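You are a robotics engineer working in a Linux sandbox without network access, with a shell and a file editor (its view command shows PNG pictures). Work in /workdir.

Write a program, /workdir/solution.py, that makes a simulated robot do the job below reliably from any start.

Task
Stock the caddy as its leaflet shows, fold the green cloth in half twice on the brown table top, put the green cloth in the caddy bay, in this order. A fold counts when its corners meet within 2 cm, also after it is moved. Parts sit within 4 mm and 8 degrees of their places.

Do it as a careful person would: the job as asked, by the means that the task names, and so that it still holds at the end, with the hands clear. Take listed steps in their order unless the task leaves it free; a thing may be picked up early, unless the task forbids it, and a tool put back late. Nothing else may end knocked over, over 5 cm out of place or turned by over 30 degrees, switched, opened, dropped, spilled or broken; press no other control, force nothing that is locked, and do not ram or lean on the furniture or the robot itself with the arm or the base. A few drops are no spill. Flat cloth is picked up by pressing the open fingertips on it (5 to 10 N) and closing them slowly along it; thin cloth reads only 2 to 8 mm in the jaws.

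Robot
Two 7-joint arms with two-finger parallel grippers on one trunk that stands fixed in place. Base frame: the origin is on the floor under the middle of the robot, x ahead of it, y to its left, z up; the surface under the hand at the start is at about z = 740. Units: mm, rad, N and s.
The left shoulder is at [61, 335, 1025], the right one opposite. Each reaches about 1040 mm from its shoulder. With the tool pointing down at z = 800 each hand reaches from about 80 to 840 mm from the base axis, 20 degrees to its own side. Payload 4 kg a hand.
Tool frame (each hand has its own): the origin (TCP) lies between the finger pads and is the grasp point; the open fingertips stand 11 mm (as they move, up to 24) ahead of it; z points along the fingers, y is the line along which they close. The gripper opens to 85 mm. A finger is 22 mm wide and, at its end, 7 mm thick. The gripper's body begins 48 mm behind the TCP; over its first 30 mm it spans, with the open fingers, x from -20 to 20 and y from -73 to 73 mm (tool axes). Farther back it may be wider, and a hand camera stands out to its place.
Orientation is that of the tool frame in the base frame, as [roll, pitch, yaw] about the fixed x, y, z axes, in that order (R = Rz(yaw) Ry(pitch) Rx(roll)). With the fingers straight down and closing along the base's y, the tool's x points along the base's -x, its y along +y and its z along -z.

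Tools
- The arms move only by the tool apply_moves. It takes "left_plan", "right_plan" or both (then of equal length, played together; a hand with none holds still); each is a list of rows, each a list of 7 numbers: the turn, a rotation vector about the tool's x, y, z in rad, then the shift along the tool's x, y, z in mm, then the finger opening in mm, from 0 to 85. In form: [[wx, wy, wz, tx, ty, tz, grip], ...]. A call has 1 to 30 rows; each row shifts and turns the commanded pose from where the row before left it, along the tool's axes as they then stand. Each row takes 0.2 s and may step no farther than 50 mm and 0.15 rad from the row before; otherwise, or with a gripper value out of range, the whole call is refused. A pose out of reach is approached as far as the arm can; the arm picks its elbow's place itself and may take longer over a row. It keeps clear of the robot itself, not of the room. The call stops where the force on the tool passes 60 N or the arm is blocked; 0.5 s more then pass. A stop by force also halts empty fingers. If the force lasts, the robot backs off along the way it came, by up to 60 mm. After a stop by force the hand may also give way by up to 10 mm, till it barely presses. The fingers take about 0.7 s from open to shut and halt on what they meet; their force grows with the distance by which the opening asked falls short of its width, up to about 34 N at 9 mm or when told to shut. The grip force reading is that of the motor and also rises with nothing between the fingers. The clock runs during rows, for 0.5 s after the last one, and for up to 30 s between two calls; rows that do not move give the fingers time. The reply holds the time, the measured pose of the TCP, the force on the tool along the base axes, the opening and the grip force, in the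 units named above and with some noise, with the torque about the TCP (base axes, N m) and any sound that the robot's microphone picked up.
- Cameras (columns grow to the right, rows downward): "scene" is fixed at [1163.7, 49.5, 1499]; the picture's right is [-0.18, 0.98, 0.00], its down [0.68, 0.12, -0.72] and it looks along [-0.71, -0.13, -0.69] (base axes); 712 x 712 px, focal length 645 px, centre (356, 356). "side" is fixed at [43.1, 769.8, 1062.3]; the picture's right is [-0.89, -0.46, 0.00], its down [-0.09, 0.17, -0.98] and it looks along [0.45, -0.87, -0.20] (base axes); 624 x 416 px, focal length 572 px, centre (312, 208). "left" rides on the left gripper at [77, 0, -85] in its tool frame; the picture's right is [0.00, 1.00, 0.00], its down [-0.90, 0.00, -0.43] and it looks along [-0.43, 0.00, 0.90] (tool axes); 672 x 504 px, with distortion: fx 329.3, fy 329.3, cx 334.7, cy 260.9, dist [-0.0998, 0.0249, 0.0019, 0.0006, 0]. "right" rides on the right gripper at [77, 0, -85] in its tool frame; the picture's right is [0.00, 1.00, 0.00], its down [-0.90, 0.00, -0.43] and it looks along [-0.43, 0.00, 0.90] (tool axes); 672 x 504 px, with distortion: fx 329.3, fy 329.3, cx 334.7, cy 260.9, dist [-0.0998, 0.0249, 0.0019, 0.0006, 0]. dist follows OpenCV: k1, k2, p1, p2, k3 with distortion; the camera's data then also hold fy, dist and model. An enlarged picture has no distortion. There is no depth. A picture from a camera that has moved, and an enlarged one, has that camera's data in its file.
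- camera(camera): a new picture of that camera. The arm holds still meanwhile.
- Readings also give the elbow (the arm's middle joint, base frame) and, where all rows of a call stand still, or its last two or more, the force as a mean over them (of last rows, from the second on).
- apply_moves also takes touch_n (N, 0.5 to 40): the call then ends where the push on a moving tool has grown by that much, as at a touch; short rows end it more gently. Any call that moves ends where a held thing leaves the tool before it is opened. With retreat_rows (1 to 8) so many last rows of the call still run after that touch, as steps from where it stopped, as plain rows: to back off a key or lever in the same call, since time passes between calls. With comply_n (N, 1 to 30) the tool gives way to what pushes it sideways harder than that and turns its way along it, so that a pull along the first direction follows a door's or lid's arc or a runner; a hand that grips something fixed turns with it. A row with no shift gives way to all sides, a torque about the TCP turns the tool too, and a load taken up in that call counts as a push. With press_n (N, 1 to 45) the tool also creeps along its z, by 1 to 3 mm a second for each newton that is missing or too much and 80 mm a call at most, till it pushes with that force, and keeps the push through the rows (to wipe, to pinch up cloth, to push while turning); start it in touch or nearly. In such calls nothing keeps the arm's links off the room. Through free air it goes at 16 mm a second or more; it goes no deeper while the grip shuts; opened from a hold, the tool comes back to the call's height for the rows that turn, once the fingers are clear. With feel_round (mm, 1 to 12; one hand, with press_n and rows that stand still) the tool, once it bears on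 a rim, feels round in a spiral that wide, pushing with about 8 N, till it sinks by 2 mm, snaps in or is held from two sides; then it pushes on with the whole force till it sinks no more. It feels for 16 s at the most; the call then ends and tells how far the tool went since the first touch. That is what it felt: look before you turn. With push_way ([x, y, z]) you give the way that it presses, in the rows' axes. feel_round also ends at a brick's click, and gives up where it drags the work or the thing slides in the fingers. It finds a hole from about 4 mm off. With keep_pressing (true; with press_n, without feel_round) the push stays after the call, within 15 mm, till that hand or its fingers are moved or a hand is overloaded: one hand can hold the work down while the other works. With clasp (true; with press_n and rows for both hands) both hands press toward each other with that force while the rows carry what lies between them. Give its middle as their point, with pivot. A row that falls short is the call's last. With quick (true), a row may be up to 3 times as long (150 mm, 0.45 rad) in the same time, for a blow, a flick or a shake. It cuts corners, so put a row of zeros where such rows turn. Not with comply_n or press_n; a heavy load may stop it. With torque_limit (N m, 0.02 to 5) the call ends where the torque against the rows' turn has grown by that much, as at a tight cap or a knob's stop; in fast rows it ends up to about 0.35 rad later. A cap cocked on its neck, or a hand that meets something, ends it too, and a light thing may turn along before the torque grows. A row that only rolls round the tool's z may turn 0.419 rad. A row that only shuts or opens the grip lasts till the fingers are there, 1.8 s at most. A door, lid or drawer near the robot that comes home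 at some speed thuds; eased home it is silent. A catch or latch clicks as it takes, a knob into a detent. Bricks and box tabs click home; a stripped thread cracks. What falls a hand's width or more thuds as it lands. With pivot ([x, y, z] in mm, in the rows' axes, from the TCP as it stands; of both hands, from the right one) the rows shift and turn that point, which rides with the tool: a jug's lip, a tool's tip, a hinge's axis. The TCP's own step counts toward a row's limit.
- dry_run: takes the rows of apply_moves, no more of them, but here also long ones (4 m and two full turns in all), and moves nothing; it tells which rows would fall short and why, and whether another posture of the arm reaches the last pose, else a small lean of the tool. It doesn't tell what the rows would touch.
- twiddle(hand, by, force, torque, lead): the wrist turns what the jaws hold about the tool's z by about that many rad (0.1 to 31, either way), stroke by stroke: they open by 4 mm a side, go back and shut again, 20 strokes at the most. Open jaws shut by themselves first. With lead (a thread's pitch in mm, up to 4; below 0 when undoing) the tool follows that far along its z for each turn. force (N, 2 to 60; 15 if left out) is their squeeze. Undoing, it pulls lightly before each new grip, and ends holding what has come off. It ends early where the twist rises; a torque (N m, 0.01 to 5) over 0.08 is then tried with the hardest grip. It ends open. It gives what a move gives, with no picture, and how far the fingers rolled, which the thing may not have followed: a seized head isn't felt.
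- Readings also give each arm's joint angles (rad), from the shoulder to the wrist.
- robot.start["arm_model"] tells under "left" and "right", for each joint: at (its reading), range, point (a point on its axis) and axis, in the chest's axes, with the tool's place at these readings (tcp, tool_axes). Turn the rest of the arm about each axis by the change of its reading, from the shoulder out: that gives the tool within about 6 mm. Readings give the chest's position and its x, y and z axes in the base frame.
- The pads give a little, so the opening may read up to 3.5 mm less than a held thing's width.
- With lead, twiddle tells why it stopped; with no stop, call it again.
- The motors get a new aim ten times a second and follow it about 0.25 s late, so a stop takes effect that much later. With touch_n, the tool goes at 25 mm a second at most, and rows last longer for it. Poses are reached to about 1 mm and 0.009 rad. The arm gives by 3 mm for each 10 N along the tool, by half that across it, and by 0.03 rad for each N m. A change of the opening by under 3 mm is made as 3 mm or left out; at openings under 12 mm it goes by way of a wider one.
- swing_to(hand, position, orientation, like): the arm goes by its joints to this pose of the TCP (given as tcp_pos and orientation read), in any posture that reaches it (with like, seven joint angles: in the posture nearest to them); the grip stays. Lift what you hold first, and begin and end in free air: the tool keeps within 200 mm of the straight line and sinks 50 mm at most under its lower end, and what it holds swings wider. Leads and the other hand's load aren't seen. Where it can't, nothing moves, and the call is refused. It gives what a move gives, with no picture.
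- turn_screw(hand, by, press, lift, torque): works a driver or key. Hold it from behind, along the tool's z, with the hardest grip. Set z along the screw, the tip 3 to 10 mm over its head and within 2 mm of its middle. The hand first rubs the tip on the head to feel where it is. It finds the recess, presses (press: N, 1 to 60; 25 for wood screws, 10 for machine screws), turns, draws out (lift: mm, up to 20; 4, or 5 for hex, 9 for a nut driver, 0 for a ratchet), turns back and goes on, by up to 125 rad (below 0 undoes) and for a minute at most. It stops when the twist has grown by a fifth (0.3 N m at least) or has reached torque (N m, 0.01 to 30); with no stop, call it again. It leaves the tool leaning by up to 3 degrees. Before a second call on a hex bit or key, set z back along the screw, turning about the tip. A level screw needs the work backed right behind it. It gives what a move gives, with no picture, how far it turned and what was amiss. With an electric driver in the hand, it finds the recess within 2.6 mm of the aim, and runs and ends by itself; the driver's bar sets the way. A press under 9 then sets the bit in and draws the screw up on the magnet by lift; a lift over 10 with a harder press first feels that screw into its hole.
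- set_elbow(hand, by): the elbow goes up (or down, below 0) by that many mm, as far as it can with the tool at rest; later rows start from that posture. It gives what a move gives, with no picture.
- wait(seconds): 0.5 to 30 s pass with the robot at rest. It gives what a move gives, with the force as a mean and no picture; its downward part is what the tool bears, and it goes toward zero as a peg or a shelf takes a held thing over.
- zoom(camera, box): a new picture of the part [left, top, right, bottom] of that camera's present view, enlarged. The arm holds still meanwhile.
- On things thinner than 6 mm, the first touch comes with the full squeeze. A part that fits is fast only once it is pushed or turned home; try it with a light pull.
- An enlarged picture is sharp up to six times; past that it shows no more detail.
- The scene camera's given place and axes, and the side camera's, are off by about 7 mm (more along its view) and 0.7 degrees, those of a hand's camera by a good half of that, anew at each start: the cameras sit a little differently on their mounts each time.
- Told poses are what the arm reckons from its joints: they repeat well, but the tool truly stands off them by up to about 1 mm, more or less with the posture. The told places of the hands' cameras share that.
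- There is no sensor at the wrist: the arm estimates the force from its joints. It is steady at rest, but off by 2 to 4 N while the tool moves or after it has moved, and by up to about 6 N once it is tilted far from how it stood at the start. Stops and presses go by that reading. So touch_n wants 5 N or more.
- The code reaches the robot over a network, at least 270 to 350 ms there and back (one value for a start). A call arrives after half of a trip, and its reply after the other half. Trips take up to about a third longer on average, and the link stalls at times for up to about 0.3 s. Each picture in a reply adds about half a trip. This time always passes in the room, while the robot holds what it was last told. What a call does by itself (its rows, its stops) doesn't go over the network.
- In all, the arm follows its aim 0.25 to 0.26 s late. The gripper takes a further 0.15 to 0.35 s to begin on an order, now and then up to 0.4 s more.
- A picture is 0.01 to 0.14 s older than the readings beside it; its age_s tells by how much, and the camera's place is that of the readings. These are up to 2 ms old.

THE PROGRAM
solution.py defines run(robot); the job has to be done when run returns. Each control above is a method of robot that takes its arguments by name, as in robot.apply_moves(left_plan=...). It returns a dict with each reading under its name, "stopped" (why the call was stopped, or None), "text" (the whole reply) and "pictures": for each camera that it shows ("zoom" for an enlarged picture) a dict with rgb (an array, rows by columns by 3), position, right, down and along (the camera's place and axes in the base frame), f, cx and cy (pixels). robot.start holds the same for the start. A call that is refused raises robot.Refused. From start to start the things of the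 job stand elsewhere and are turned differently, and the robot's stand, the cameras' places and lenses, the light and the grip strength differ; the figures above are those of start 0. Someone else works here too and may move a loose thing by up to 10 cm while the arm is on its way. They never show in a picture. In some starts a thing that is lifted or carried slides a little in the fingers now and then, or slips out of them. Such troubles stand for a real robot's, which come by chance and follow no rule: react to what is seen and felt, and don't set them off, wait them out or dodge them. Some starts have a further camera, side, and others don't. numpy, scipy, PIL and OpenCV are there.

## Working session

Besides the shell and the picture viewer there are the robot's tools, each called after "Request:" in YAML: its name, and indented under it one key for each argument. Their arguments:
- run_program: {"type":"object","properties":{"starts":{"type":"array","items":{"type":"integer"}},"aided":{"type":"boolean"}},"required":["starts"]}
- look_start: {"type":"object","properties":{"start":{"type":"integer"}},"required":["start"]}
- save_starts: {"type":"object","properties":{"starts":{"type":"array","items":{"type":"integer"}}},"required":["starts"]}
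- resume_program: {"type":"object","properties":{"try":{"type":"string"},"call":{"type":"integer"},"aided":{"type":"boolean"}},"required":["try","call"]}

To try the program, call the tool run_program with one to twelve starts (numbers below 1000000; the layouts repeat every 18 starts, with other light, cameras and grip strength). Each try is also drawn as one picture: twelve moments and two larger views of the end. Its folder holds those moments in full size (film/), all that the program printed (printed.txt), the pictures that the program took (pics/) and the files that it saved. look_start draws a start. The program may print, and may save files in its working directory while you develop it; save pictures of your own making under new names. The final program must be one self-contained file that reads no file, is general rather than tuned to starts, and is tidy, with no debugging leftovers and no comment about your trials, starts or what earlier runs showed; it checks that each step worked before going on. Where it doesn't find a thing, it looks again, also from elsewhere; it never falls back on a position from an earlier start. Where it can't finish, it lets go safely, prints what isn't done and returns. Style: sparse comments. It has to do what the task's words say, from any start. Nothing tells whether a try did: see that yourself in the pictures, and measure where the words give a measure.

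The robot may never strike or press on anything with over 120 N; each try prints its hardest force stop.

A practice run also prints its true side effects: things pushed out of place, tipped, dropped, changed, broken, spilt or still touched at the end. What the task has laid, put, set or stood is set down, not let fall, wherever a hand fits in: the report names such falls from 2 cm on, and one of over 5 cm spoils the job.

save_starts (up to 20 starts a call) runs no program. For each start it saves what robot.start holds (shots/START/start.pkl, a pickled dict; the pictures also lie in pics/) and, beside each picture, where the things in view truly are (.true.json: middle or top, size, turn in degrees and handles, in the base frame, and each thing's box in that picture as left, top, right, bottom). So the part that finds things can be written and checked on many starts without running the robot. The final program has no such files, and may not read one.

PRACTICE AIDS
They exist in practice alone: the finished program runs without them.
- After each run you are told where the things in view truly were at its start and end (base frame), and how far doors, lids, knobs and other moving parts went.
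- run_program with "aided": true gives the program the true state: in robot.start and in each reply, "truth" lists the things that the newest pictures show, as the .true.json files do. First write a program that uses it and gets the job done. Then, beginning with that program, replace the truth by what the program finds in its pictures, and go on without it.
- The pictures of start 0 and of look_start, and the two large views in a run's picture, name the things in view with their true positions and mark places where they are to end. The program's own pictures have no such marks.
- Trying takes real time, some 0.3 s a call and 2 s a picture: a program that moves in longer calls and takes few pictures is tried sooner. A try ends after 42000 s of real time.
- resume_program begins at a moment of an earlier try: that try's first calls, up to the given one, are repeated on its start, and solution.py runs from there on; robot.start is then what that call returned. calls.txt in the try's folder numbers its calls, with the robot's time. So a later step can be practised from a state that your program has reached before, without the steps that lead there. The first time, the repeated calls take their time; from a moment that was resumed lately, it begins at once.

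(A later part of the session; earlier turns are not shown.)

```bash
cd /workdir; cat src/a_head.py src/b_view.py src/c_caddy.py
```

```text
"""Stocks the caddy, folds the green cloth twice and lays it in the caddy's bay."""
from contextlib import suppress
from functools import partial
from itertools import product

import cv2
import numpy as np
from scipy.ndimage import maximum_filter1d
from scipy.optimize import least_squares
from scipy.spatial.transform import Rotation

X, Y, Z = np.eye(3)
TABLE = 740.0
HANDS = ('left', 'right')


class Failed(Exception):
    """The job cannot go on."""


class Mishap(Failed):
    """A step went wrong, and may be tried again."""


def at(p, z):
    return np.array([p[0], p[1], z], float)


def unit(v):
    return v / np.linalg.norm(v)


def dist(p, q):
    return float(np.hypot(p[0] - q[0], p[1] - q[1]))


def heading(angle):
    return np.array([np.cos(angle), np.sin(angle), 0.0])


def angle_of(v):
    return float(np.arctan2(v[1], v[0]))


def wrap(angle, period=2 * np.pi):
    return (angle + period / 2) % period - period / 2


def rotation(vector):
    return cv2.Rodrigues(np.array(vector, float))[0]


def ring(n):
    a = np.arange(n) * 2 * np.pi / n
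    return np.c_[np.cos(a), np.sin(a), 0 * a]


def tip_reach(grip):
    """How far the fingertips stand ahead of the TCP at this opening."""
    return float(np.interp(grip, [0, 15, 30, 40, 50, 55, 71, 85], [24, 23.9, 23.3, 22.1, 20.6, 19.8, 15.8, 11]))


# ---------------------------------------------------------------- pictures

# Colours, told by log(red / green), log(blue / green) and the log of the brightness against the picture's median.
TONES = {
    'red': lambda a, b, light: (a + b > 0.24) & (a > 0.4),
    'yellow': lambda a, b, light: (2 * a + b < -0.18) & (a > -0.08) & (b < -0.22),
    'grey': lambda a, b, light: (b - a > -0.3) & (b - a < 0.2) & (b > -0.2) & (a > -0.13) & (light < 0.05),
    'blue': lambda a, b, light: (b - a > 0.27) & (b > 0.08),
    'green': lambda a, b, light: (a < -0.04) & (a + b < -0.17),
}
CONTRASTS = {'red': (1, -1.75, 0.75), 'yellow': (-0.6, 1.5, -1), 'grey': (-1, 0, 1), 'blue': (-1, 0, 1)}
MOUNT_SPREAD = np.array([3, 3, 7, 0.005, 0.005, 0.005])


class View:
    """A picture with its camera. `mount` is the camera's shift and turn from its told place."""

    def __init__(self, picture, mount=None, grip=None):
        self.rgb = picture['rgb'].astype(np.float32)
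        self.told = np.array(picture['position'], float)
        self.axes = np.array([picture['right'], picture['down'], picture['along']], float).T
        self.focal = np.array([picture['f'], picture.get('fy', picture['f'])], float)
        self.centre = np.array([picture['cx'], picture['cy']], float)
        self.lens = np.array(picture.get('dist', np.zeros(5)), float)
        self.mount = np.zeros(6) if mount is None else mount
        self.clear = np.pad(np.ones(np.subtract(self.rgb.shape[:2], 4), bool), 2)
        if grip is not None:
            self.clear &= ~self.fingers(grip)
        r, g, b = np.log(cv2.GaussianBlur(self.rgb, (0, 0), 0.8) + 4).transpose(2, 0, 1)
        self.hues, self.shades, self.tones = (r - g, b - g, g - np.median(g)), 40 * np.log(self.rgb + 10), {}

    def pose(self, mount=None):
        mount = self.mount if mount is None else mount
        return self.told + self.axes @ mount[:3], self.axes @ rotation(mount[3:])

    @property
    def eye(self):
        return self.pose()[0]

    def local(self, points):
        eye, axes = self.pose()
        return (np.asarray(points, float) - eye) @ axes

    def project(self, points):
        d = self.local(points)
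        depth = np.maximum(d[..., 2], 1.0)
        x, y = d[..., 0] / depth, d[..., 1] / depth
        k1, k2, p1, p2, k3 = self.lens
        r = np.minimum(x * x + y * y, 3.0)
        x, y = x * k + 2 * p1 * x * y + p2 * (r + 2 * x * x), y * k + p1 * (r + 2 * y * y) + 2 * p2 * x * y
        return np.stack([x, y], -1) * self.focal + self.centre

    def ray(self, pixel):
        """The point one unit ahead of the camera, in its frame, that this pixel shows."""
        matrix = np.array([[self.focal[0], 0, self.centre[0]], [0, self.focal[1], self.centre[1]], [0, 0, 1]])
        return np.append(cv2.undistortPoints(np.array([[pixel]], float), matrix, self.lens), 1.0)

    def sample(self, points, image=None):
        """The picture's values at a two-dimensional array of points."""
        uv = np.clip(self.project(points) - 0.5, -9, 9999).astype(np.float32)
        return cv2.remap(self.rgb if image is None else image, uv, None, cv2.INTER_LINEAR,
                         borderMode=cv2.BORDER_REPLICATE)

    def fingers(self, grip):
        """Mask of the pixels in which a hand camera sees the fingers, with some margin."""
        v, u = np.indices(self.rgb.shape[:2])
        right, down = (u - self.centre[0]) / self.focal[0], (v - self.centre[1]) / self.focal[1]
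        right, down = (1 - self.lens[0] * (right ** 2 + down ** 2)) * np.array([right, down])
        inward, mask = np.maximum(0.902 * down + 0.431, 1e-6), False
        for gap in (64, 77, 90):
            y, z = abs(right) * gap / inward, (0.902 - 0.431 * down) * gap / inward - 85
            outer = grip / 2 + np.interp(z, [-45, -38, -10, 10], [70, 44, 30, 19])
            mask = mask | (z < tip_reach(grip) + 3) & (y > grip / 2 - 4) & (y < outer)
        return mask

    def shows(self, points):
        """Which points lie in the picture and not behind the hand's own fingers."""
        uv = np.clip(np.nan_to_num(self.project(points)), 0, np.subtract(self.clear.shape[::-1], 1)).astype(int)
        return self.clear[uv[..., 1], uv[..., 0]]

    def hull(self, points):
        return cv2.convexHull(self.project(points).astype(np.float32))

    def hidden(self, points, covers):
        """Which points fall within the picture of one of these convex bodies, each given by points."""
        hulls = [self.hull(cover) for cover in covers if self.local(cover)[:, 2].min() > 40]
        return np.array([any(cv2.pointPolygonTest(hull, tuple(pixel), False) > 0 for hull in hulls)
                         for pixel in self.project(points)])

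    def lift(self, local, z, mount=None):
        """Where the rays through points in the camera's frame meet the height z."""
        eye, axes = self.pose(mount)
        rays = local @ axes.T
        return eye + rays * ((z - eye[2]) / rays[..., 2])[..., None]

    def tone(self, name):
        """Mask of the pixels that have the named colour."""
        if name not in self.tones:
            self.tones[name] = TONES[name](*self.hues).astype(np.float32)
        return self.tones[name]

    def contrast(self, name):
        """A grey picture in which the named colour is bright against what surrounds it."""
        return self.rgb @ np.array(CONTRASTS[name], np.float32)

    def edges(self, points, normals, image, reach, least):
        """Finds along each normal where a grey `image` falls, or a colour one changes, most steeply.

        Gives the hits and which of them are sound."""
        def fall(a, b):
            return a - b if image.ndim == 2 else np.linalg.norm(a - b, axis=-1)

        steps = np.linspace(-reach, reach, 41)
        line = points[:, None] + steps[:, None] * normals[:, None]
        values = cv2.GaussianBlur(self.sample(line, image), (9, 1), 1.6)
        slope = fall(values[:, :-2], values[:, 2:])
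        best = np.clip(np.argmax(slope, 1), 1, 37)
        rows = np.arange(len(points))
        before, peak, after = (slope[rows, best + k] for k in (-1, 0, 1))
        nudge = np.clip((after - before) / (2 * np.maximum(2 * peak - before - after, 1e-6)), -1, 1)
        hits = points + ((best + nudge - 19) * reach / 20)[:, None] * normals
        drop = fall(values[rows, np.maximum(best - 7, 0)], values[rows, np.minimum(best + 9, 40)])
        return hits, (drop > least) & (best > 1) & (best < 37) & self.shows(hits)


def grid(low, high, pitch, z):
    """Points of a level grid, indexed [x, y]."""
    x, y = np.meshgrid(np.arange(low[0], high[0], pitch), np.arange(low[1], high[1], pitch), indexing='ij')
    return np.stack([x, y, np.full(x.shape, float(z))], -1)


# ---------------------------------------------------------------- the caddy

class Caddy:
    """The caddy's place. Its own x runs from the block with the holes toward the bay."""
    HALF = (162.5, 100.0)
    BAY = (-86.8, 157.0, 94.4)
    FLOOR, BLOCK, RIM, PEG_TOP = 746.0, 762.0, 770.0, 807.0
    HOLES = ((-127.6, 60.1, 24.4), (-127.6, -62.0, 15.5))
    PEG = (-127.3, -6.0)

    def __init__(self, x, y, turn):
        self.pose = np.array([x, y, turn], float)
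        self.centre = np.array([x, y, 0.0])
        self.axes = rotation([0, 0, turn])

    def point(self, x, y, z):
        return self.centre + self.axes @ [x, y, z]

    def own(self, points):
        return (np.asarray(points) - self.centre) @ self.axes

    @property
    def bay(self):
        return self.point((self.BAY[0] + self.BAY[1]) / 2, 0, self.FLOOR)

    def outside(self, points):
        return (abs(self.own(points)[..., :2]) - self.HALF).max(-1)

    def raised(self, points):
        """Which points lie over the walls or the block."""
        outside = self.outside(points)
        return (outside < 4) & ((outside > -11) | (self.own(points)[..., 0] < self.BAY[0]))

    def floor(self, point, radius):
        """The height of what bears a round thing at this place."""
        if self.outside(point) > 0:
            return TABLE
        own = self.own(point)
        sunk = own[0] > self.BAY[0] or any(dist(own, hole) < hole[2] - radius + 5 for hole in self.HOLES)
        return self.FLOOR if sunk else self.BLOCK

    def outline(self, view):
        """Points on the border of the blue paint as the camera sees it, with their outward normals."""
        (length, width), (near, far, inner) = self.HALF, self.BAY
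        sides = [((-length, -85), (-length, 85), (-1, 0), self.BLOCK), ((length, -85), (length, 85), (1, 0), self.RIM),
                 ((near, -70), (near, 70), (1, 0), self.RIM), ((far, -70), (far, 70), (-1, 0), self.RIM)]
        for s in (1, -1):
            sides += [((-75, s * width), (150, s * width), (0, s), self.RIM),
                      ((-155, s * width), (-105, s * width), (0, s), self.BLOCK),
                      ((-65, s * inner), (135, s * inner), (0, -s), self.RIM)]
        rows = [[*p, *n, top, self.FLOOR] for a, b, n, top in sides for p in np.linspace(a, b, 12)]
        rows += [[x + r * n[0], y + r * n[1], -n[0], -n[1], self.BLOCK, self.BLOCK]
                 for x, y, r in self.HOLES for n in ring(32)]
        rows = np.array(rows)
        points, normals = rows[:, :2] @ self.axes.T[:2] + self.centre, rows[:, 2:4] @ self.axes.T[:2]
        facing = ((view.told - points) * normals).sum(1) > 0
        points[:, 2] = np.where(facing, rows[:, 5], rows[:, 4])
        return points + normals * view.local(points)[:, 2:] * 0.2 / view.focal[0], normals


def spot_caddy(views):
    """Matches the caddy's plan against the blue in the pictures."""
    cells = grid((200, -750), (1050, 600), 4, 764)
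    blue = sum(v.sample(cells, v.tone('blue')) * v.shows(cells) for v in views).astype(np.float32)
    patch = grid((-216, -216), (217, 217), 4, 0)
    best = (0, None)
    for turn in np.arange(0, 2 * np.pi, 0.06):
        trial = Caddy(0, 0, turn)
        paint = trial.raised(patch)
        kernel = paint - 0.6 * (~paint & (trial.outside(patch) < 22))
        score = cv2.filter2D(blue, -1, (kernel / paint.sum()).astype(np.float32), borderType=cv2.BORDER_CONSTANT)
        k = np.unravel_index(np.argmax(score), score.shape)
        if score[k] > best[0]:
            best = (score[k], Caddy(*cells[k][:2], turn))
    return best[1] if best[0] > 0.3 else None


def fit_caddy(caddy, views, reaches, mount=None, covers=()):
    """Snaps the caddy to the pictures' edges, and with it the camera's `mount` if given. None if it won't fit."""
    free = 3 if mount is None else 9
    images = [v.contrast('blue') for v in views]
    for reach in reaches:
        found, expected = [], 0
        for view, image in zip(views, images):
            points, normals = caddy.outline(view)
            shown = view.shows(points) & ~view.hidden(points, covers)
            hits, sound = view.edges(points, normals, image, reach, 18)
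            sound &= shown
            expected += ((normals[shown] @ caddy.axes)[:, :2] ** 2).sum(0)
            found.append((view, view.local(hits[sound]), caddy.own(points[sound]), normals[sound] @ caddy.axes))
        if sum(len(f[1]) for f in found) < 20:
            return None

        def misses(x):
            trial, shift = Caddy(*x[:3]), None if mount is None else x[3:]
            return np.concatenate([((trial.own(v.lift(rays, p[:, 2], shift)) - p) * n).sum(1)
                                   for v, rays, p, n in found] + [x[3:] / MOUNT_SPREAD[:free - 3]] * 4)

        start = caddy.pose if mount is None else np.r_[caddy.pose, mount]
        fit = least_squares(misses, start, loss='cauchy', f_scale=reach / 6,
                            x_scale=np.r_[3, 3, 0.02, MOUNT_SPREAD][:free])
        caddy = Caddy(*fit.x[:3])
        if mount is not None:
            mount[:] = fit.x[3:]
    normals = np.concatenate([f[3] for f in found])
    agreeing = (normals[abs(fit.fun[:len(normals)]) < 1.2, :2] ** 2).sum(0)
    return caddy if np.all(agreeing > np.maximum(0.55 * expected, 4)) else None
```

```bash
cd /workdir; cat src/d_parts.py src/d_sheet.py
```

```text
# ---------------------------------------------------------------- the parts

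class Part:
    """A round part. Its mark is the cylinder (colour, radius, from and to what height) by which it is seen.

    Its barrel (radius, from and to what height) is the plain cylinder under the mark, if there is one."""

    def __init__(self, name, radius, height, mark, barrel, hold, seat):
        self.name, self.radius, self.height, self.barrel = name, radius, height, barrel
        self.tone, self.mark = mark[0], mark[1:]
        self.mark_middle, self.hold, self.seat = (mark[2] + mark[3]) / 2, hold, seat
        # A mark that is about as long as it is wide tells nothing of the direction.
        self.shows_axis = abs(mark[3] - mark[2] - 2 * mark[1]) > 20
        self.reversible = seat[2] == Caddy.BLOCK
        self.entry = Caddy.PEG_TOP if self.reversible else Caddy.BLOCK
        self.foot, self.axis, self.in_camera, self.seated = None, Z, None, False

    def rims(self, foot, axis, mark=None):
        radius, low, high = mark or self.mark
        a = unit(np.cross(axis, X if abs(axis[0]) < 0.7 else Y))
        rim = radius * ring(48) @ np.array([a, np.cross(axis, a), axis])
        return np.r_[foot + low * axis + rim, foot + high * axis + rim]

    def body(self, foot, axis, margin=0):
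        return self.rims(foot, axis, (self.radius + margin, -margin, self.height + margin))

    @property
    def standing(self):
        return self.axis[2] > 0.96


def leaflet_parts():
    """The parts in the order of the leaflet's steps, each with its seat in the caddy."""
    wide, narrow = ((x, y, Caddy.FLOOR) for x, y, _ in Caddy.HOLES)
    return [Part('filler tub', 24.5, 42, ('red', 24.4, 34.2, 41.7), (23.6, 0.7, 34), 25, wide),
            Part('roller sleeve', 17, 76, ('yellow', 16.7, 1.7, 76.1), None, 44, (*Caddy.PEG, Caddy.BLOCK)),
            Part('stain bottle', 14.5, 66, ('grey', 10.4, 51.3, 66), (14.4, 0.5, 44), 24, narrow)]


def outline_hits(view, part, foot, axis, reach, caddy):
    """Seeks the mark's outline in the picture; given the caddy, all of the part's outline that is not sunk in it.

    Gives how many places were tried, and a row for each hit: eye, tangent plane's normal, rim's radius and height."""
    sight = unit(foot + part.mark_middle * axis - view.eye)
    side = unit(np.cross(axis, sight))
    ways = ring(60) @ np.array([side, np.cross(sight, side), sight])
    shapes = [part.mark, part.barrel] if caddy and part.barrel else [part.mark]
    tried, rows = 0, []
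    for shape in shapes:
        radius, low, high = shape
        normals, heights = ways, np.where(ways @ axis > 0, high, low)
        if shape is part.barrel:
            normals, heights = ways[ways @ axis < 0][::2], heights[ways @ axis < 0][::2]
        if caddy:
            along = np.arange(low + 3, high, 2.5 / max(np.linalg.norm(np.cross(axis, sight)), 0.1))
            normals, heights = np.r_[normals, np.repeat([side, -side], len(along), 0)], np.r_[heights, along, along]
        outward = normals - np.outer(normals @ axis, axis)
        points = foot + np.outer(heights, axis) + radius * outward / np.linalg.norm(outward, axis=1)[:, None]
        # The glossy cap has no steady colour of its own: close by, any edge will do.
        any_edge = shape is part.barrel or part.tone == 'grey' and reach <= 3
        hits, sound = view.edges(points, normals, view.shades if any_edge else view.contrast(part.tone), reach, 7)
        shown = view.shows(points)
        if caddy:
            shown &= ~caddy.raised(points) | (points[:, 2] > Caddy.BLOCK)
        if len(shapes) > 1 and (shape is part.mark) == (axis @ sight > 0):
            shown &= ~view.hidden(points, [part.rims(foot, axis, shapes[shape is part.mark])])
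        normals = np.cross(hits - view.eye, np.cross(normals, sight))
        normals /= np.linalg.norm(normals, axis=1)[:, None]
        tried += shown.sum()
        rows.append(np.c_[np.tile(view.eye, (len(hits), 1)), normals, radius + 0 * heights, heights][sound & shown])
    return tried, np.concatenate(rows)


def fit_part(views, part, placing, spread, reaches, caddy=None):
    """Fits the outline; placing(x) gives (foot, axis). Gives them and the share of the outline that agrees."""
    def misses(x):
        foot, axis = placing(x)
        slant = normals @ axis
        return ((foot - eyes) * normals).sum(1) + heights * slant + radii * np.sqrt(np.maximum(1 - slant ** 2, 0))

    x = np.zeros(len(spread))
    for reach in reaches:
        tried, rows = zip(*(outline_hits(view, part, *placing(x), reach, caddy) for view in views))
        rows = np.concatenate(rows)
        if len(rows) < 12:
            return (*placing(x), 0.0)
        eyes, normals, radii, heights = rows[:, :3], rows[:, 3:6], rows[:, 6], rows[:, 7]
        x = least_squares(lambda x: np.r_[misses(x), x / spread], x, loss='cauchy', f_scale=reach / 5, x_scale=spread).x
    close = abs(misses(x)) < 0.5 + np.linalg.norm(placing(x)[0] - eyes, axis=1) / 600
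    return (*placing(x), close.sum() / max(sum(tried), 24 * len(views)))


def guess_part(view, part, caddy, leaning):
    """Poses (foot, axis) that would explain a blob of the mark's colour: leaning, or else standing or lying."""
    if leaning:
        axes = np.concatenate([np.sin(a) * ring(16) + np.cos(a) * Z for a in (0.35, 0.7, 1.0, 1.3)])
        stances = [(None, z, axes) for z in range(755, 840, 7)]
    else:
        stances = [(level, level + rise, axes) for level in (TABLE, Caddy.FLOOR, Caddy.BLOCK)
                   for rise, axes in ((part.mark_middle, [Z]), (part.radius, ring(36)))]
    masks = [cv2.morphologyEx(view.tone(part.tone).astype(np.uint8), cv2.MORPH_OPEN, np.ones((k, k))) for k in (3, 7)]
    for contour in (c for mask in masks for c in cv2.findContours(mask, cv2.RETR_EXTERNAL, cv2.CHAIN_APPROX_SIMPLE)[0]):
        blob = cv2.convexHull(contour).astype(np.float32) + 0.5
        m = cv2.moments(blob)
        if m['m00'] < 40 or cv2.contourArea(contour) < 0.5 * m['m00']:
            continue
        ray = view.ray([m['m10'] / m['m00'], m['m01'] / m['m00']])
        for level, z, axes in stances:
            mark = view.lift(ray, z)
            borne = caddy.outside(mark) < 45 if leaning else caddy.floor(mark, part.radius) == level
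            if not (borne and 250 < mark[0] < 1050 and abs(mark[1]) < 750 and view.shows(mark)):
                continue
            for axis in axes:
                foot = mark - part.mark_middle * axis
                if leaning and not -4 < foot[2] - part.radius * np.hypot(*axis[:2]) - TABLE < 30:
                    continue
                shape = view.hull(part.rims(foot, axis))
                common = cv2.intersectConvexConvex(shape, blob)[0]
                if common > (0.35 if leaning else 0.5) * (cv2.contourArea(shape) + m['m00'] - common):
                    yield foot, axis


def evidence(view, part, foot, axis):
    """How much more of the mark's colour the picture has inside its silhouette than just round it."""
    shape = view.hull(part.rims(foot, axis))[:, 0] - 0.5
    low = np.maximum(shape.min(0).astype(int) - 12, 0)
    high = np.maximum(shape.max(0).astype(int) + 13, 0)
    window = np.s_[low[1]:high[1], low[0]:high[0]]
    clear, colour = view.clear[window], view.tone(part.tone)[window]
    if not clear.any():
        return 0.0
    inside = cv2.fillConvexPoly(np.zeros(clear.shape, np.uint8), ((shape - low) * 16).astype(np.int32), 1, shift=4)
    around = clear & (cv2.dilate(inside, np.ones((17, 17))) > cv2.dilate(inside, np.ones((3, 3))))
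    inside = clear & (inside > 0)
    if not around.any() or inside.sum() <= 0.4 * cv2.contourArea(shape):
        return 0.0
    return float(colour[inside].mean() - 1.5 * colour[around].mean())


def flanks(view, part, foot, axis):
    """How far the picture has an edge along both sides of the body, from 0 to 1."""
    side = unit(np.cross(axis, foot - view.eye))
    line = foot + np.linspace(0.08, 0.7, 12)[:, None] * part.height * axis
    share = 1.0
    for way in (side, -side):
        points = line[:, None] + (part.radius + np.linspace(-2.4, 2.4, 5))[:, None] * way
        shades = view.sample(points, view.shades)
        step = np.linalg.norm(shades[:, 2:] - shades[:, :-2], axis=-1).max(1)
        share *= np.mean(np.clip((step - 3) / 8, 0, 1) * view.shows(points[:, 2]))
    return float(share)


def spot_part(views, part, caddy):
    """The pose (foot, axis) on which the pictures from different places agree best, or None."""
    def colour(pose):
        scores = sorted(evidence(view, part, *pose) for view in views)
        return (scores[-1] + 2 * scores[-2]) / 3

    def merit(pose):
        return colour(pose) + np.mean([flanks(view, part, *pose) for view in views])

    def moved(pose, turn, shift=0):
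        axis = rotation(turn) @ pose[1]
        return pose[0] + part.mark_middle * (pose[1] - axis) + shift, axis

    def guesses(leaning):
        return [pose for view in views for pose in guess_part(view, part, caddy, leaning)]

    def propped(pose):
        return caddy.raised(part.body(*pose, 2)).any()

    def fitted(start, free):
        freedom = np.ones(6) if free else np.array([1, 1, 0, 0, 0, 1])
        *pose, agree = fit_part(views, part, lambda x: moved(start, (freedom * x)[3:], (freedom * x)[:3]),
                                np.repeat([15, 0.5], 3), (6, 6, 4, 2.5, 1.5), caddy)
        seen_twice = sum(view.shows(pose[0] + part.mark_middle * pose[1]) for view in views) > 1
        return seen_twice * (agree + colour(pose) / 2), pose

    def alike(a, b, angle, gap):
        return a[1] @ b[1] > np.cos(angle) and np.linalg.norm(a[0] - b[0] + part.mark_middle * (a[1] - b[1])) < gap

    best = max(guesses(False), key=lambda pose: colour(pose) + 0.06 * pose[1][2], default=None)
    if best and not best[1][2]:
        best = max((moved(best, a * Z) for a in np.radians(range(0, 360, 5))), key=merit)
    if best: note('    flat', part.name[:6], best[1], round(colour(best), 2), round(merit(best), 2))  #dev
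    if best and colour(best) < 0.45 and merit(best) < 1.0:
        best = None
    if not best or propped(best) or (colour(best) < 0.62 if best[1][2] else merit(best) < 1.2):
        starts = [best] if best else []
        for pose in sorted((pose for pose in guesses(True) if colour(pose) > 0.15), key=merit, reverse=True):
            if len(starts) < 9 and not any(alike(pose, start, 0.35, 15) for start in starts):
                starts.append(pose)
        score, best = fitted(best, False) if best else (0, None)
        rival, leaning = max((fitted(start, True) for start in starts), key=lambda fit: fit[0], default=(0, None))
        note('    lean', part.name[:6], round(score, 2), round(rival, 2), leaning and leaning[1])  #dev
        if rival > max(score + 0.04, 0.8):
            if not best or (propped(leaning) or rival > score + 0.25) and not alike(best, leaning, 0.2, 7):
                best = leaning
    return moved(best, np.pi * Z) if best and part.reversible and best[1][1] > 0 and best[1][2] < 0.1 else best
# ---------------------------------------------------------------- the cloth

CLOTH = np.array([305.0, 365.0])


def disc(radius):
    return cv2.getStructuringElement(cv2.MORPH_ELLIPSE, (2 * radius + 1,) * 2)


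def largest(mask):
    """The mask's largest patch, without holes."""
    contours = cv2.findContours(mask.astype(np.uint8), cv2.RETR_EXTERNAL, cv2.CHAIN_APPROX_NONE)[0]
    patch = np.zeros(mask.shape, np.uint8)
    return cv2.drawContours(patch, [max(contours, key=cv2.contourArea)], -1, 1, -1) if contours else patch


def spot_cloth(views):
    """The middle of the green that the pictures show on the table, or None."""
    cells = grid((280, -600), (1000, 750), 4, TABLE)
    green = sum(v.sample(cells, v.tone('green')) * v.shows(cells) for v in views) > 0.5
    patch = cells[largest(cv2.morphologyEx(green.astype(np.uint8), cv2.MORPH_CLOSE, disc(2))) > 0]
    return patch.mean(0) if len(patch) > 300 else None


class Sheet:
    """The cloth's outline in one picture, laid on the height z: a point for each square millimetre."""

    def __init__(self, view, around, z=TABLE + 1.5):
        cells = grid(around - 380, around + 380, 1, z)
        shown = view.shows(cells)
        green = (view.sample(cells, view.tone('green')) > 0.5) & shown
        green = largest(cv2.morphologyEx(cv2.morphologyEx(green.astype(np.uint8), cv2.MORPH_CLOSE, disc(5)),
                                         cv2.MORPH_OPEN, disc(2)))
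        if green.sum() < 3000:
            raise Mishap('the cloth is not in view')
        # A pale stripe may run along the edge; it is less red than the table.
        red, near = view.sample(cells, view.hues[0]), cv2.dilate(green, disc(6)) > 0
        table = np.percentile(red[(cv2.dilate(green, disc(14)) > 0) & ~near & shown], 70)
        pale = (red < table - 0.17) & (view.sample(cells, view.hues[1]) < 0.05) & near & shown
        self.view, self.cells, self.mask = view, cells, largest(pale | (green > 0))
        self.points = cells[self.mask > 0]
        self.centre, self.area = self.points.mean(0), len(self.points)

    def edge(self, origin, way):
        """Where the line from the origin along `way` leaves the cloth."""
        offsets = self.points - origin
        along = (offsets @ way)[abs(offsets @ np.cross(Z, way)) < 8]
        if len(along) < 200:
            raise Mishap('the cloth lies oddly')
        return origin + way * (np.sort(along)[-48:].mean() + 1.5)

    def unmoved(self, view, near, radius):
        """Whether a later picture shows the outline still in its place round that point."""
        close = (np.linalg.norm((self.cells - near)[..., :2], axis=-1) < radius) & view.shows(self.cells)
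        green = view.sample(self.cells, view.tone('green'))
        inner, outer = (change(self.mask, disc(8)) != change(self.mask, disc(20)) for change in (cv2.erode, cv2.dilate))
        note('  unmoved', (inner & close).sum(), green[inner & close].mean(), green[outer & close].mean())  #dev
        return green[inner & close].sum() > 0.8 * (inner & close).sum() > 400 and green[outer & close].mean() < 0.1

    def turn(self):
        """The direction of the sides that run most nearly away from the robot."""
        return wrap(np.radians(cv2.minAreaRect(self.points[:, :2].astype(np.float32))[2]), np.pi / 2)

    def corners(self, turn):
        """Near right, far right, far left and near left; NaN for one that is hidden."""
        found = []
        for way in (heading(turn + np.pi / 4 * k) for k in (-3, -1, 1, 3)):
            corner = self.points[np.argpartition(self.points @ way, -100)[-100:]].mean(0) + 6 * way
            found.append(corner if self.view.shows(corner + 9 * ring(8)).all() else np.full(3, np.nan))
        return np.array(found)


def sound_corners(corners):
    """The flat cloth's corners, with one that is hidden or rucked up rebuilt from the rest. None if they don't fit."""
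    sides = np.roll(corners, -1, 0) - corners
    misfit = np.nan_to_num(abs(np.linalg.norm(sides, axis=1) - np.tile(CLOTH, 2)), nan=99)
    if np.all(misfit < 9):
        return corners
    loose = [k for k in range(4) if misfit[k - 3] < 9 and misfit[k - 2] < 9]
    if not loose:
        return None
    k, corners = min(loose, key=lambda k: abs(sides[k - 3] @ sides[k - 2])), corners.copy()
    corners[k] = corners[k - 1] + corners[k - 3] - corners[k - 2]
    return corners


def calibrate_on_cloth(sheets, mount):
    """Sets the camera's `mount` so that its pictures of the flat cloth agree. Gives the corners, or None."""
    turn = sheets[0].turn()
    rays = [s.view.local(s.corners(turn)) for s in sheets]

    def lifted(x):
        seen = np.array([s.view.lift(r, TABLE + 1.5, x) for s, r in zip(sheets, rays)])
        return seen, np.nansum(seen, 0) / np.where(np.isfinite(seen).any(0), np.isfinite(seen).sum(0), np.nan)

    def misses(x):
        seen, corners = lifted(x)
        sides = np.linalg.norm(corners - np.roll(corners, -1, 0), axis=1) - np.tile(CLOTH, 2)
        return np.nan_to_num(np.r_[(seen - corners)[..., :2].ravel(), sides, x / MOUNT_SPREAD * 0.7])

    x = least_squares(misses, mount, loss='soft_l1', x_scale=MOUNT_SPREAD).x
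    fit = least_squares(misses, x, loss='cauchy', x_scale=MOUNT_SPREAD)
    seen, corners = lifted(fit.x)
    if (np.linalg.norm(seen - corners, axis=-1) < 3).sum() < 8:
        return None
    mount[:] = fit.x
    return sound_corners(corners)


def front_edge(views, cloth):
    """The table's edge between the cloth and the robot, a line that all views show: a point on it, and its normal."""
    best = (0, None, None)
    for turn in np.arange(-0.12, 0.121, 0.006):
        cells = at(cloth, 0) + grid((-380, -200), (-100, 200), 1, TABLE)[:, ::5] @ rotation(turn * Z).T
        scores = []
        for view in views:
            shades, shown = view.sample(cells, view.shades), view.shows(cells)
            brown = (view.sample(cells, view.hues[0]) > 0.08)[4:] & shown[4:] & shown[:-4]
            change = np.minimum(np.linalg.norm(shades[4:] - shades[:-4], axis=-1), 20)
            scores.append((change * brown).mean(1))
        score = np.prod(scores, 0)
        k = np.argmax(score)
        if score[k] > best[0]:
            near = slice(max(k - 4, 0), k + 5)
            best = (score[k], np.average(cells[2:-2, 40][near], 0, score[near]), heading(turn))
    note('  edge', round(best[0] ** (1 / 3), 1), best[1], best[2] * 57)  #dev
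    return best[1:] if best[0] > 5 ** len(views) else None
```

```bash
cd /workdir; cat src/e_arm.py src/h_main.py dev/shim.py dev/x20.py
```

```text
# ---------------------------------------------------------------- the arms

DOWN = np.diag([-1.0, 1.0, -1.0])
LEVEL = np.zeros(3)
CRUISE = 895.0


def attitude(yaw, lean=LEVEL):
    """Tool axes: fingers down, turned by yaw, then tipped so that the hand's body leans along `lean` (rad)."""
    return rotation(np.cross(Z, lean)) @ rotation(yaw * Z) @ DOWN


def yaw_and_lean(axes):
    flat = at(-axes[:, 2], 0)
    lean = flat / max(np.linalg.norm(flat), 1e-9) * np.arctan2(np.linalg.norm(flat), -axes[2, 2])
    return angle_of((rotation(-np.cross(Z, lean)) @ axes @ DOWN)[:, 0]), lean


class Arm:
    """One arm. A pose is [x, y, z, yaw, lean (3), grip]; waypoints are dicts that change some of it."""
    WRIST, NEAREST, REACH = 310.0, 270.0, 716.0

    def __init__(self, rig, name):
        self.rig, self.name = rig, name
        self.model = rig.robot.start['arm_model'][name]
        self.chest = np.array(rig.reading['chest position'], float)
        self.shoulder = self.joints(self.model['at'])[2][1] + self.chest
        self.home = np.array([380, np.sign(self.shoulder[1]) * 480, 1020])
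        self.mount, self.grip = np.zeros(6), 85.0

    def read(self, key):
        return np.array(self.rig.reading[f'{self.name}_{key}'], float)

    @property
    def position(self):
        return self.read('tcp_pos')

    @property
    def axes(self):
        return Rotation.from_euler('xyz', self.read('orientation')).as_matrix()

    @property
    def width(self):
        return float(self.read('grip_width'))

    def to_wrist(self, position, lean=LEVEL):
        return position - self.WRIST * attitude(0, lean)[:, 2] - self.shoulder

    def roll(self, position, yaw, lean=LEVEL):
        """The yaw counted from the arm's own plane. The last joint cannot pass 0."""
        return (yaw - angle_of(self.to_wrist(position, lean))) % (2 * np.pi)

    def reaches(self, position, yaw, lean=LEVEL):
        return (self.NEAREST < np.linalg.norm(self.to_wrist(position, lean)) < self.REACH
                and 0.5 < self.roll(position, yaw, lean) < 2 * np.pi - 0.5)

    def pulled_in(self, position, lean=LEVEL):
        """The nearest place at this height that is well within reach."""
        wrist = self.to_wrist(position, lean)
        room = np.sqrt((self.REACH - 10) ** 2 - wrist[2] ** 2)
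        return position - unit(at(wrist, 0)) * max(0, np.hypot(*wrist[:2]) - room)

    def pose(self):
        yaw, lean = yaw_and_lean(self.axes)
        return self.changed(np.r_[self.position, yaw, lean, self.grip], dict(yaw=yaw))

    def changed(self, pose, waypoint):
        """A `yaw` is reached the way round that the last joint allows, `axes` the shortest way."""
        yaw, lean, grip = waypoint.get('yaw', pose[3]), waypoint.get('lean', pose[4:7]), waypoint.get('grip', pose[7])
        if 'axes' in waypoint:
            yaw, lean = yaw_and_lean(waypoint['axes'])
        position = np.array(waypoint.get('to', pose[:3]), float) + waypoint.get('by', 0)
        if 'tip' in waypoint:
            position = waypoint['tip'] - attitude(yaw, lean)[:, 2] * tip_reach(grip)
        position[2] = waypoint.get('z', position[2])
        if 'yaw' in waypoint:
            return np.r_[position, angle_of(self.to_wrist(position, lean)) + self.roll(position, yaw, lean), lean, grip]
        return np.r_[position, pose[3] + wrap(yaw - pose[3]), lean, grip]

    def go(self, *waypoints, **options):
        return self.rig.go({self: waypoints}, **options)

    def joints(self, angles):
        """Tool place and axes, and the joints' points and axes, from the chest."""
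        turn, shift, points, axes = np.eye(3), np.zeros(3), [], []
        for point, axis, change in zip(self.model['point'], self.model['axis'], np.subtract(angles, self.model['at'])):
            point, axis = np.array(point), unit(np.array(axis))
            points.append(turn @ point + shift)
            axes.append(turn @ axis)
            step = rotation(axis * change)
            shift, turn = turn @ (point - step @ point) + shift, turn @ step
        return (turn @ self.model['tcp'] + shift, turn @ np.array(self.model['tool_axes']).T,
                np.array(points), np.array(axes))

    def swing(self, position):
        """Goes there with the elbow straight up, the posture that `roll` and `reaches` reckon with."""
        goal = attitude(np.pi + np.sign(self.read('joint angles')[6]) * np.pi / 2)
        angles = np.array([np.sign(self.model['axis'][0][2]) * angle_of(self.to_wrist(position)), 0.7, 0, 1.4, 0, 1, 0])
        for _ in range(80):
            tcp, tool, points, axes = self.joints(angles)
            miss = np.r_[(position - self.chest - tcp) / 300, Rotation.from_matrix(goal @ tool.T).as_rotvec()]
            jacobian = np.r_[np.cross(axes, tcp - points).T / 300, axes.T] * [1, 1, 0, 1, 1, 1, 1]
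            step = jacobian.T @ np.linalg.solve(jacobian @ jacobian.T + 1e-3 * np.eye(6), miss)
            angles += step / max(1, abs(step).max() / 0.4)
        self.rig.call('swing_to', hand=self.name, position=position.tolist(), like=wrap(angles).tolist(),
                      orientation=Rotation.from_matrix(goal).as_euler('xyz').tolist())

    def look(self):
        picture = self.rig.robot.camera(camera=self.name)['pictures'][self.name]
        keep(self, picture)  #dev
        return View(picture, self.mount, self.width)

    def vantage(self, target, yaw, height):
        """Where the TCP goes for the camera to see the target from that high, clear of the fingers."""
        return self.pulled_in(at(target, TABLE + height - 85) + heading(yaw) * (77 - 0.2 * height))

    def fly(self, position, yaw, lean=LEVEL, **more):
        """Goes there over everything that stands on the table."""
        here, height = self.pose(), max(position[2], CRUISE)
        self.go(dict(to=self.pulled_in(at(here, max(here[2], CRUISE)), here[4:7])),
                dict(to=self.pulled_in(at(position, height), lean), yaw=yaw, lean=lean, **more), dict(to=position))

    def look_at(self, target, yaw, height):
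        position = self.vantage(target, yaw, height)
        roll = self.roll(position, yaw)
        self.fly(position, yaw + np.clip(roll, 0.55, 2 * np.pi - 0.55) - roll)
        return self.look()

    def park(self):
        self.fly(self.home, np.pi, grip=85)

    def withdraw(self):
        """Lowers what the hand still holds until it is borne, lets go, backs off and parks."""
        if self.width > self.grip + 1.2 and self.position[2] > 800:
            self.go(dict(z=TABLE + 30), touch_n=8, step=10)
        if self.position[2] < CRUISE:
            lean = self.pose()[4:7]
            self.rig.play({self: [[0] * 6 + [min(self.width + 25, 85)]] * 4})
            with suppress(Mishap):
                self.go(dict(by=-40 * self.axes[:, 2], lean=0.8 * lean), dict(by=60 * Z, lean=0.6 * lean), step=20)
        if np.linalg.norm(self.position - self.home) > 20:
            self.park()


class Rig:
    def __init__(self, robot):
        self.robot, self.reading = robot, robot.start
        self.left, self.right = Arm(self, 'left'), Arm(self, 'right')

    def start_views(self):
        mounts = {arm.name: arm.mount for arm in (self.left, self.right)}
        return [View(picture, mounts.get(name), 85 if name in mounts else None)
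                for name, picture in self.robot.start['pictures'].items()]

    def fixed_views(self):
        """New pictures of the cameras that stand in the room."""
        return [View(self.robot.camera(camera=name)['pictures'][name])
                for name in self.robot.start['pictures'] if name not in HANDS]

    def withdraw(self):
        self.left.withdraw()
        self.right.withdraw()

    def call(self, control, **arguments):
        try:
            self.reading = getattr(self.robot, control)(**arguments)
        except self.robot.Refused as refusal:
            raise Failed(f'{control} was refused: {refusal}') from None
        if self.reading['stopped']: note('STOP', self.reading['stopped'])  #dev
        return self.reading['stopped']

    def play(self, plans, **options):
        for arm, rows in plans.items():
            arm.grip = rows[-1][6]
        return self.call('apply_moves', **{f'{arm.name}_plan': np.array(rows, float).tolist()
                                           for arm, rows in plans.items()}, **options)

    def go(self, paths, step=45, turn=0.14, rest=0, **options):
        """Moves the arms together through their waypoints. With touch_n, tells whether a touch ended it."""
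        poses = {arm: [arm.pose()] for arm in paths}
        for waypoints in zip(*paths.values()):
            legs = {arm: (poses[arm][-1], arm.changed(poses[arm][-1], w)) for arm, w in zip(paths, waypoints)}
            count = int(max(max(np.linalg.norm((b - a)[:3]) / step, np.linalg.norm((b - a)[3:7]) / turn)
                            for a, b in legs.values())) + 1
            for arm, (a, b) in legs.items():
                poses[arm] += [np.r_[p[:7], b[7]] for p in np.linspace(a, b, count + 1)[1:]]
        rows = {}
        for arm, path in poses.items():
            path += path[-1:] * rest
            frames = [attitude(p[3], p[4:7]) for p in path]
            rows[arm] = [[*Rotation.from_matrix(f.T @ g).as_rotvec(), *f.T @ (q - p)[:3], q[7]]
                         for p, q, f, g in zip(path, path[1:], frames, frames[1:])]
        for first in range(0, len(path) - 1, 30):
            stopped = self.play({arm: rows[arm][first:first + 30] for arm in rows}, **options)
            if stopped and 'touch_n' in options:
                return True
            if stopped:
                raise Mishap(f'a move was stopped: {stopped}')
            for arm, path in poses.items():
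                goal = path[min(first + 30, len(path) - 1)]
                turned = Rotation.from_matrix(arm.axes.T @ attitude(goal[3], goal[4:7])).magnitude()
                if np.linalg.norm(arm.position - goal[:3]) > 15 or turned > 0.1:
                    note('SHORT', goal, self.reading['text'])  #dev
                    raise Mishap(f'the {arm.name} hand fell short of a pose')
        return False




def run(robot):
    rig = Rig(robot)
    stocking = Stocking(rig)
    folding = Folding(rig, stocking)
    steps = {'find the caddy': stocking.survey,
             **{f'seat the {part.name}': partial(stocking.stock, part) for part in stocking.parts},
             'fold the cloth once': folding.first_fold, 'fold it again': folding.second_fold,
             'lay it in the bay': folding.stow}
    for number, step in enumerate(steps.values()):
        note('STEP', list(steps)[number], 't', rig.reading['time_s'], 'wall', round(time.time() - T0))  #dev
        try:
            step()
        except Exception as failure:
            import traceback; note('ERR', repr(failure), traceback.format_exc()); rig.fixed_views()  #dev
            print(f'Stopped, because {failure}. Not done: {", ".join(list(steps)[number:])}.')
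            break
    try:
        rig.withdraw()
    except Failed as failure:
        print(f'The hands could not be parked, because {failure}.')
# ---- dev shim
import builtins, time, pickle
np.set_printoptions(precision=1, suppress=True, linewidth=200)
LOG = open('log.txt', 'w'); T0 = time.time(); KEPT = []; _TR = {}
def note(*a): builtins.print(*a, file=LOG, flush=True)
def TRUTH(rig):
    for t in rig.reading.get('truth') or []: _TR[t['name']] = t
    return _TR
def keep(arm, picture):
    KEPT.append(dict(hand=arm.name, pic={k: v for k, v in picture.items() if k != 'rgb'}, mount=arm.mount.copy(), width=arm.width,
                     pos=arm.position, axes=arm.axes, time=arm.rig.reading['time_s'], truth={k: v for k, v in TRUTH(arm.rig).items() if 'mailer' not in k}))
    pickle.dump(KEPT, open('kept.pkl', 'wb'))
def told(rig, part, foot, tag):
    t = TRUTH(rig).get(part.name)
    if t: note('  ', tag, part.name[:6], 'pic', len(KEPT) - 1, 'err', None if foot is None else foot + part.axis * part.height / 2 - t['centre'], 'tilt', t.get('tilt'), 't', rig.reading['time_s'])
LAY={0: [440, 133, 1047], 1: [513, 178, 1006], 2: [452, 84, 1089], 3: [518, 167, 1016], 4: [451, 91, 1085], 5: [507, 197, 997], 6: [376, 18, 991], 7: [498, 218, 982], 8: [450, 91, 1073], 9: [456, 56, 983], 10: [453, 77, 1071], 11: [376, -6, 1084], 12: [534, 100, 1018], 13: [375, 29, 1032], 14: [512, 181, 1012], 15: [432, 159, 1090], 16: [453, 82, 1039], 17: [376, 10, 1022]}
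def layout(robot):
    p=np.array(robot.start['left_tcp_pos']); return min(LAY,key=lambda k:np.linalg.norm(p-LAY[k]))
def true_corners(rig): return np.array(TRUTH(rig)['green cloth']['own_corners'])
def gaps(rig, tag):
    if 'green cloth' not in TRUTH(rig): return note(tag, 't', rig.reading['time_s'])
    C = true_corners(rig); t = TRUTH(rig)['green cloth']
    note(tag, C.astype(int).tolist(), np.array([np.linalg.norm(C[i]-C[j]) for i, j in [(0,1),(3,2),(0,3),(1,2),(0,2),(1,3)]]).round().astype(int), t['top_z'], t['lies_open'], 't', rig.reading['time_s'], 'wall', round(time.time()-T0))
def peek(rig, P, half=170, cam='scene'):
    pic = rig.robot.start['pictures'].get(cam)
    if pic is None: return
    v = View(pic); u = v.project(P); k = half * v.focal[0] / v.local(P)[2]; H, W = pic['rgb'].shape[:2]
    box = [int(max(0, u[0]-k)), int(max(0, u[1]-k)), int(min(W, u[0]+k)), int(min(H, u[1]+k))]
    if box[2] - box[0] > 20 and box[3] - box[1] > 20: rig.robot.zoom(camera=cam, box=box)
CAD = {0:(570,-308),1:(617,-214),2:(559,-338),3:(586,-272),4:(513,-364),5:(610,-221),6:(521,-358),7:(538,-224),8:(556,-333),9:(604,-321),10:(553,-318),11:(550,-361),12:(587,-319),13:(600,-366),14:(668,-265),15:(571,-253),16:(568,-298),17:(545,-367)}
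def layout(rig): return min(CAD, key=lambda k: dist(CAD[k], TRUTH(rig)['blue caddy']['centre']))
def AIDED(rig): return 'green cloth' in TRUTH(rig)
def nadir(arm, p, yaw, tag):
    if not np.isfinite(p).all(): return
    arm.fly(arm.pulled_in(at(p, TABLE + 135) + 77 * heading(yaw)), yaw); arm.look(); note(tag, len(KEPT) - 1, p.round(1).tolist())
def flap(rig, tag):
    if AIDED(rig):
        arm = rig.right; note('FLAP', tag, ((true_corners(rig) - arm.position) @ arm.axes - 24 * Z).round().astype(int).tolist())
import glob
s=''.join(open(f).read() for f in sorted(glob.glob('src/[a-y]_*.py')))+open('dev/shim.py').read()
def rep(a,b):
    global s
    assert s.count(a)==1,a; s=s.replace(a,b)
rep("        self.pinch([left], inset + 21, 10, across)\n","        gaps(self.rig, 'arrived'); note('PLAN', across[:2].tolist(), middle[:2].tolist(), held[:2].tolist(), tip[:2].tolist(), start[:2].tolist(), corners[:, :2].round(1).tolist())\n        self.pinch([left], inset + 21, 10, across)\n        gaps(self.rig, 'pinched')\n")
rep("        widths = [*np.linspace(opening, 12","        gaps(self.rig, 'pressed'); note('  at', *[a.position for a in arms])\n        widths = [*np.linspace(opening, 12")
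rep("        self.rig.play(plans, press_n=force)\n","        self.rig.play(plans, press_n=force)\n        gaps(self.rig, 'closed'); note('  at', *[a.position for a in arms])\n")
rep("""        across = heading(turn + np.pi / 2)
        rig.go(paths, step=20)
""","""        across = heading(turn + np.pi / 2)
        for k in range(7):
            rig.go({a: p[k:k + 1] for a, p in paths.items()}, step=20)
            gaps(rig, f'arc{k}'); note('  miss', *[a.position + 24 * a.axes[:, 2] - p[k]['tip'] for a, p in paths.items()], left.read('contact_force'), right.read('contact_force'))
            if k in (1, 3, 5, 6): left.look()
""")
rep("        right.go(dict(grip=16, by=2 * Z), rest=2)\n","        gaps(rig, 'leftoff'); left.look()\n        right.go(dict(grip=16, by=2 * Z), rest=2)\n        gaps(rig, 'opened')\n")
compile(s,'s','exec'); open('solution.py','w').write(s)
```

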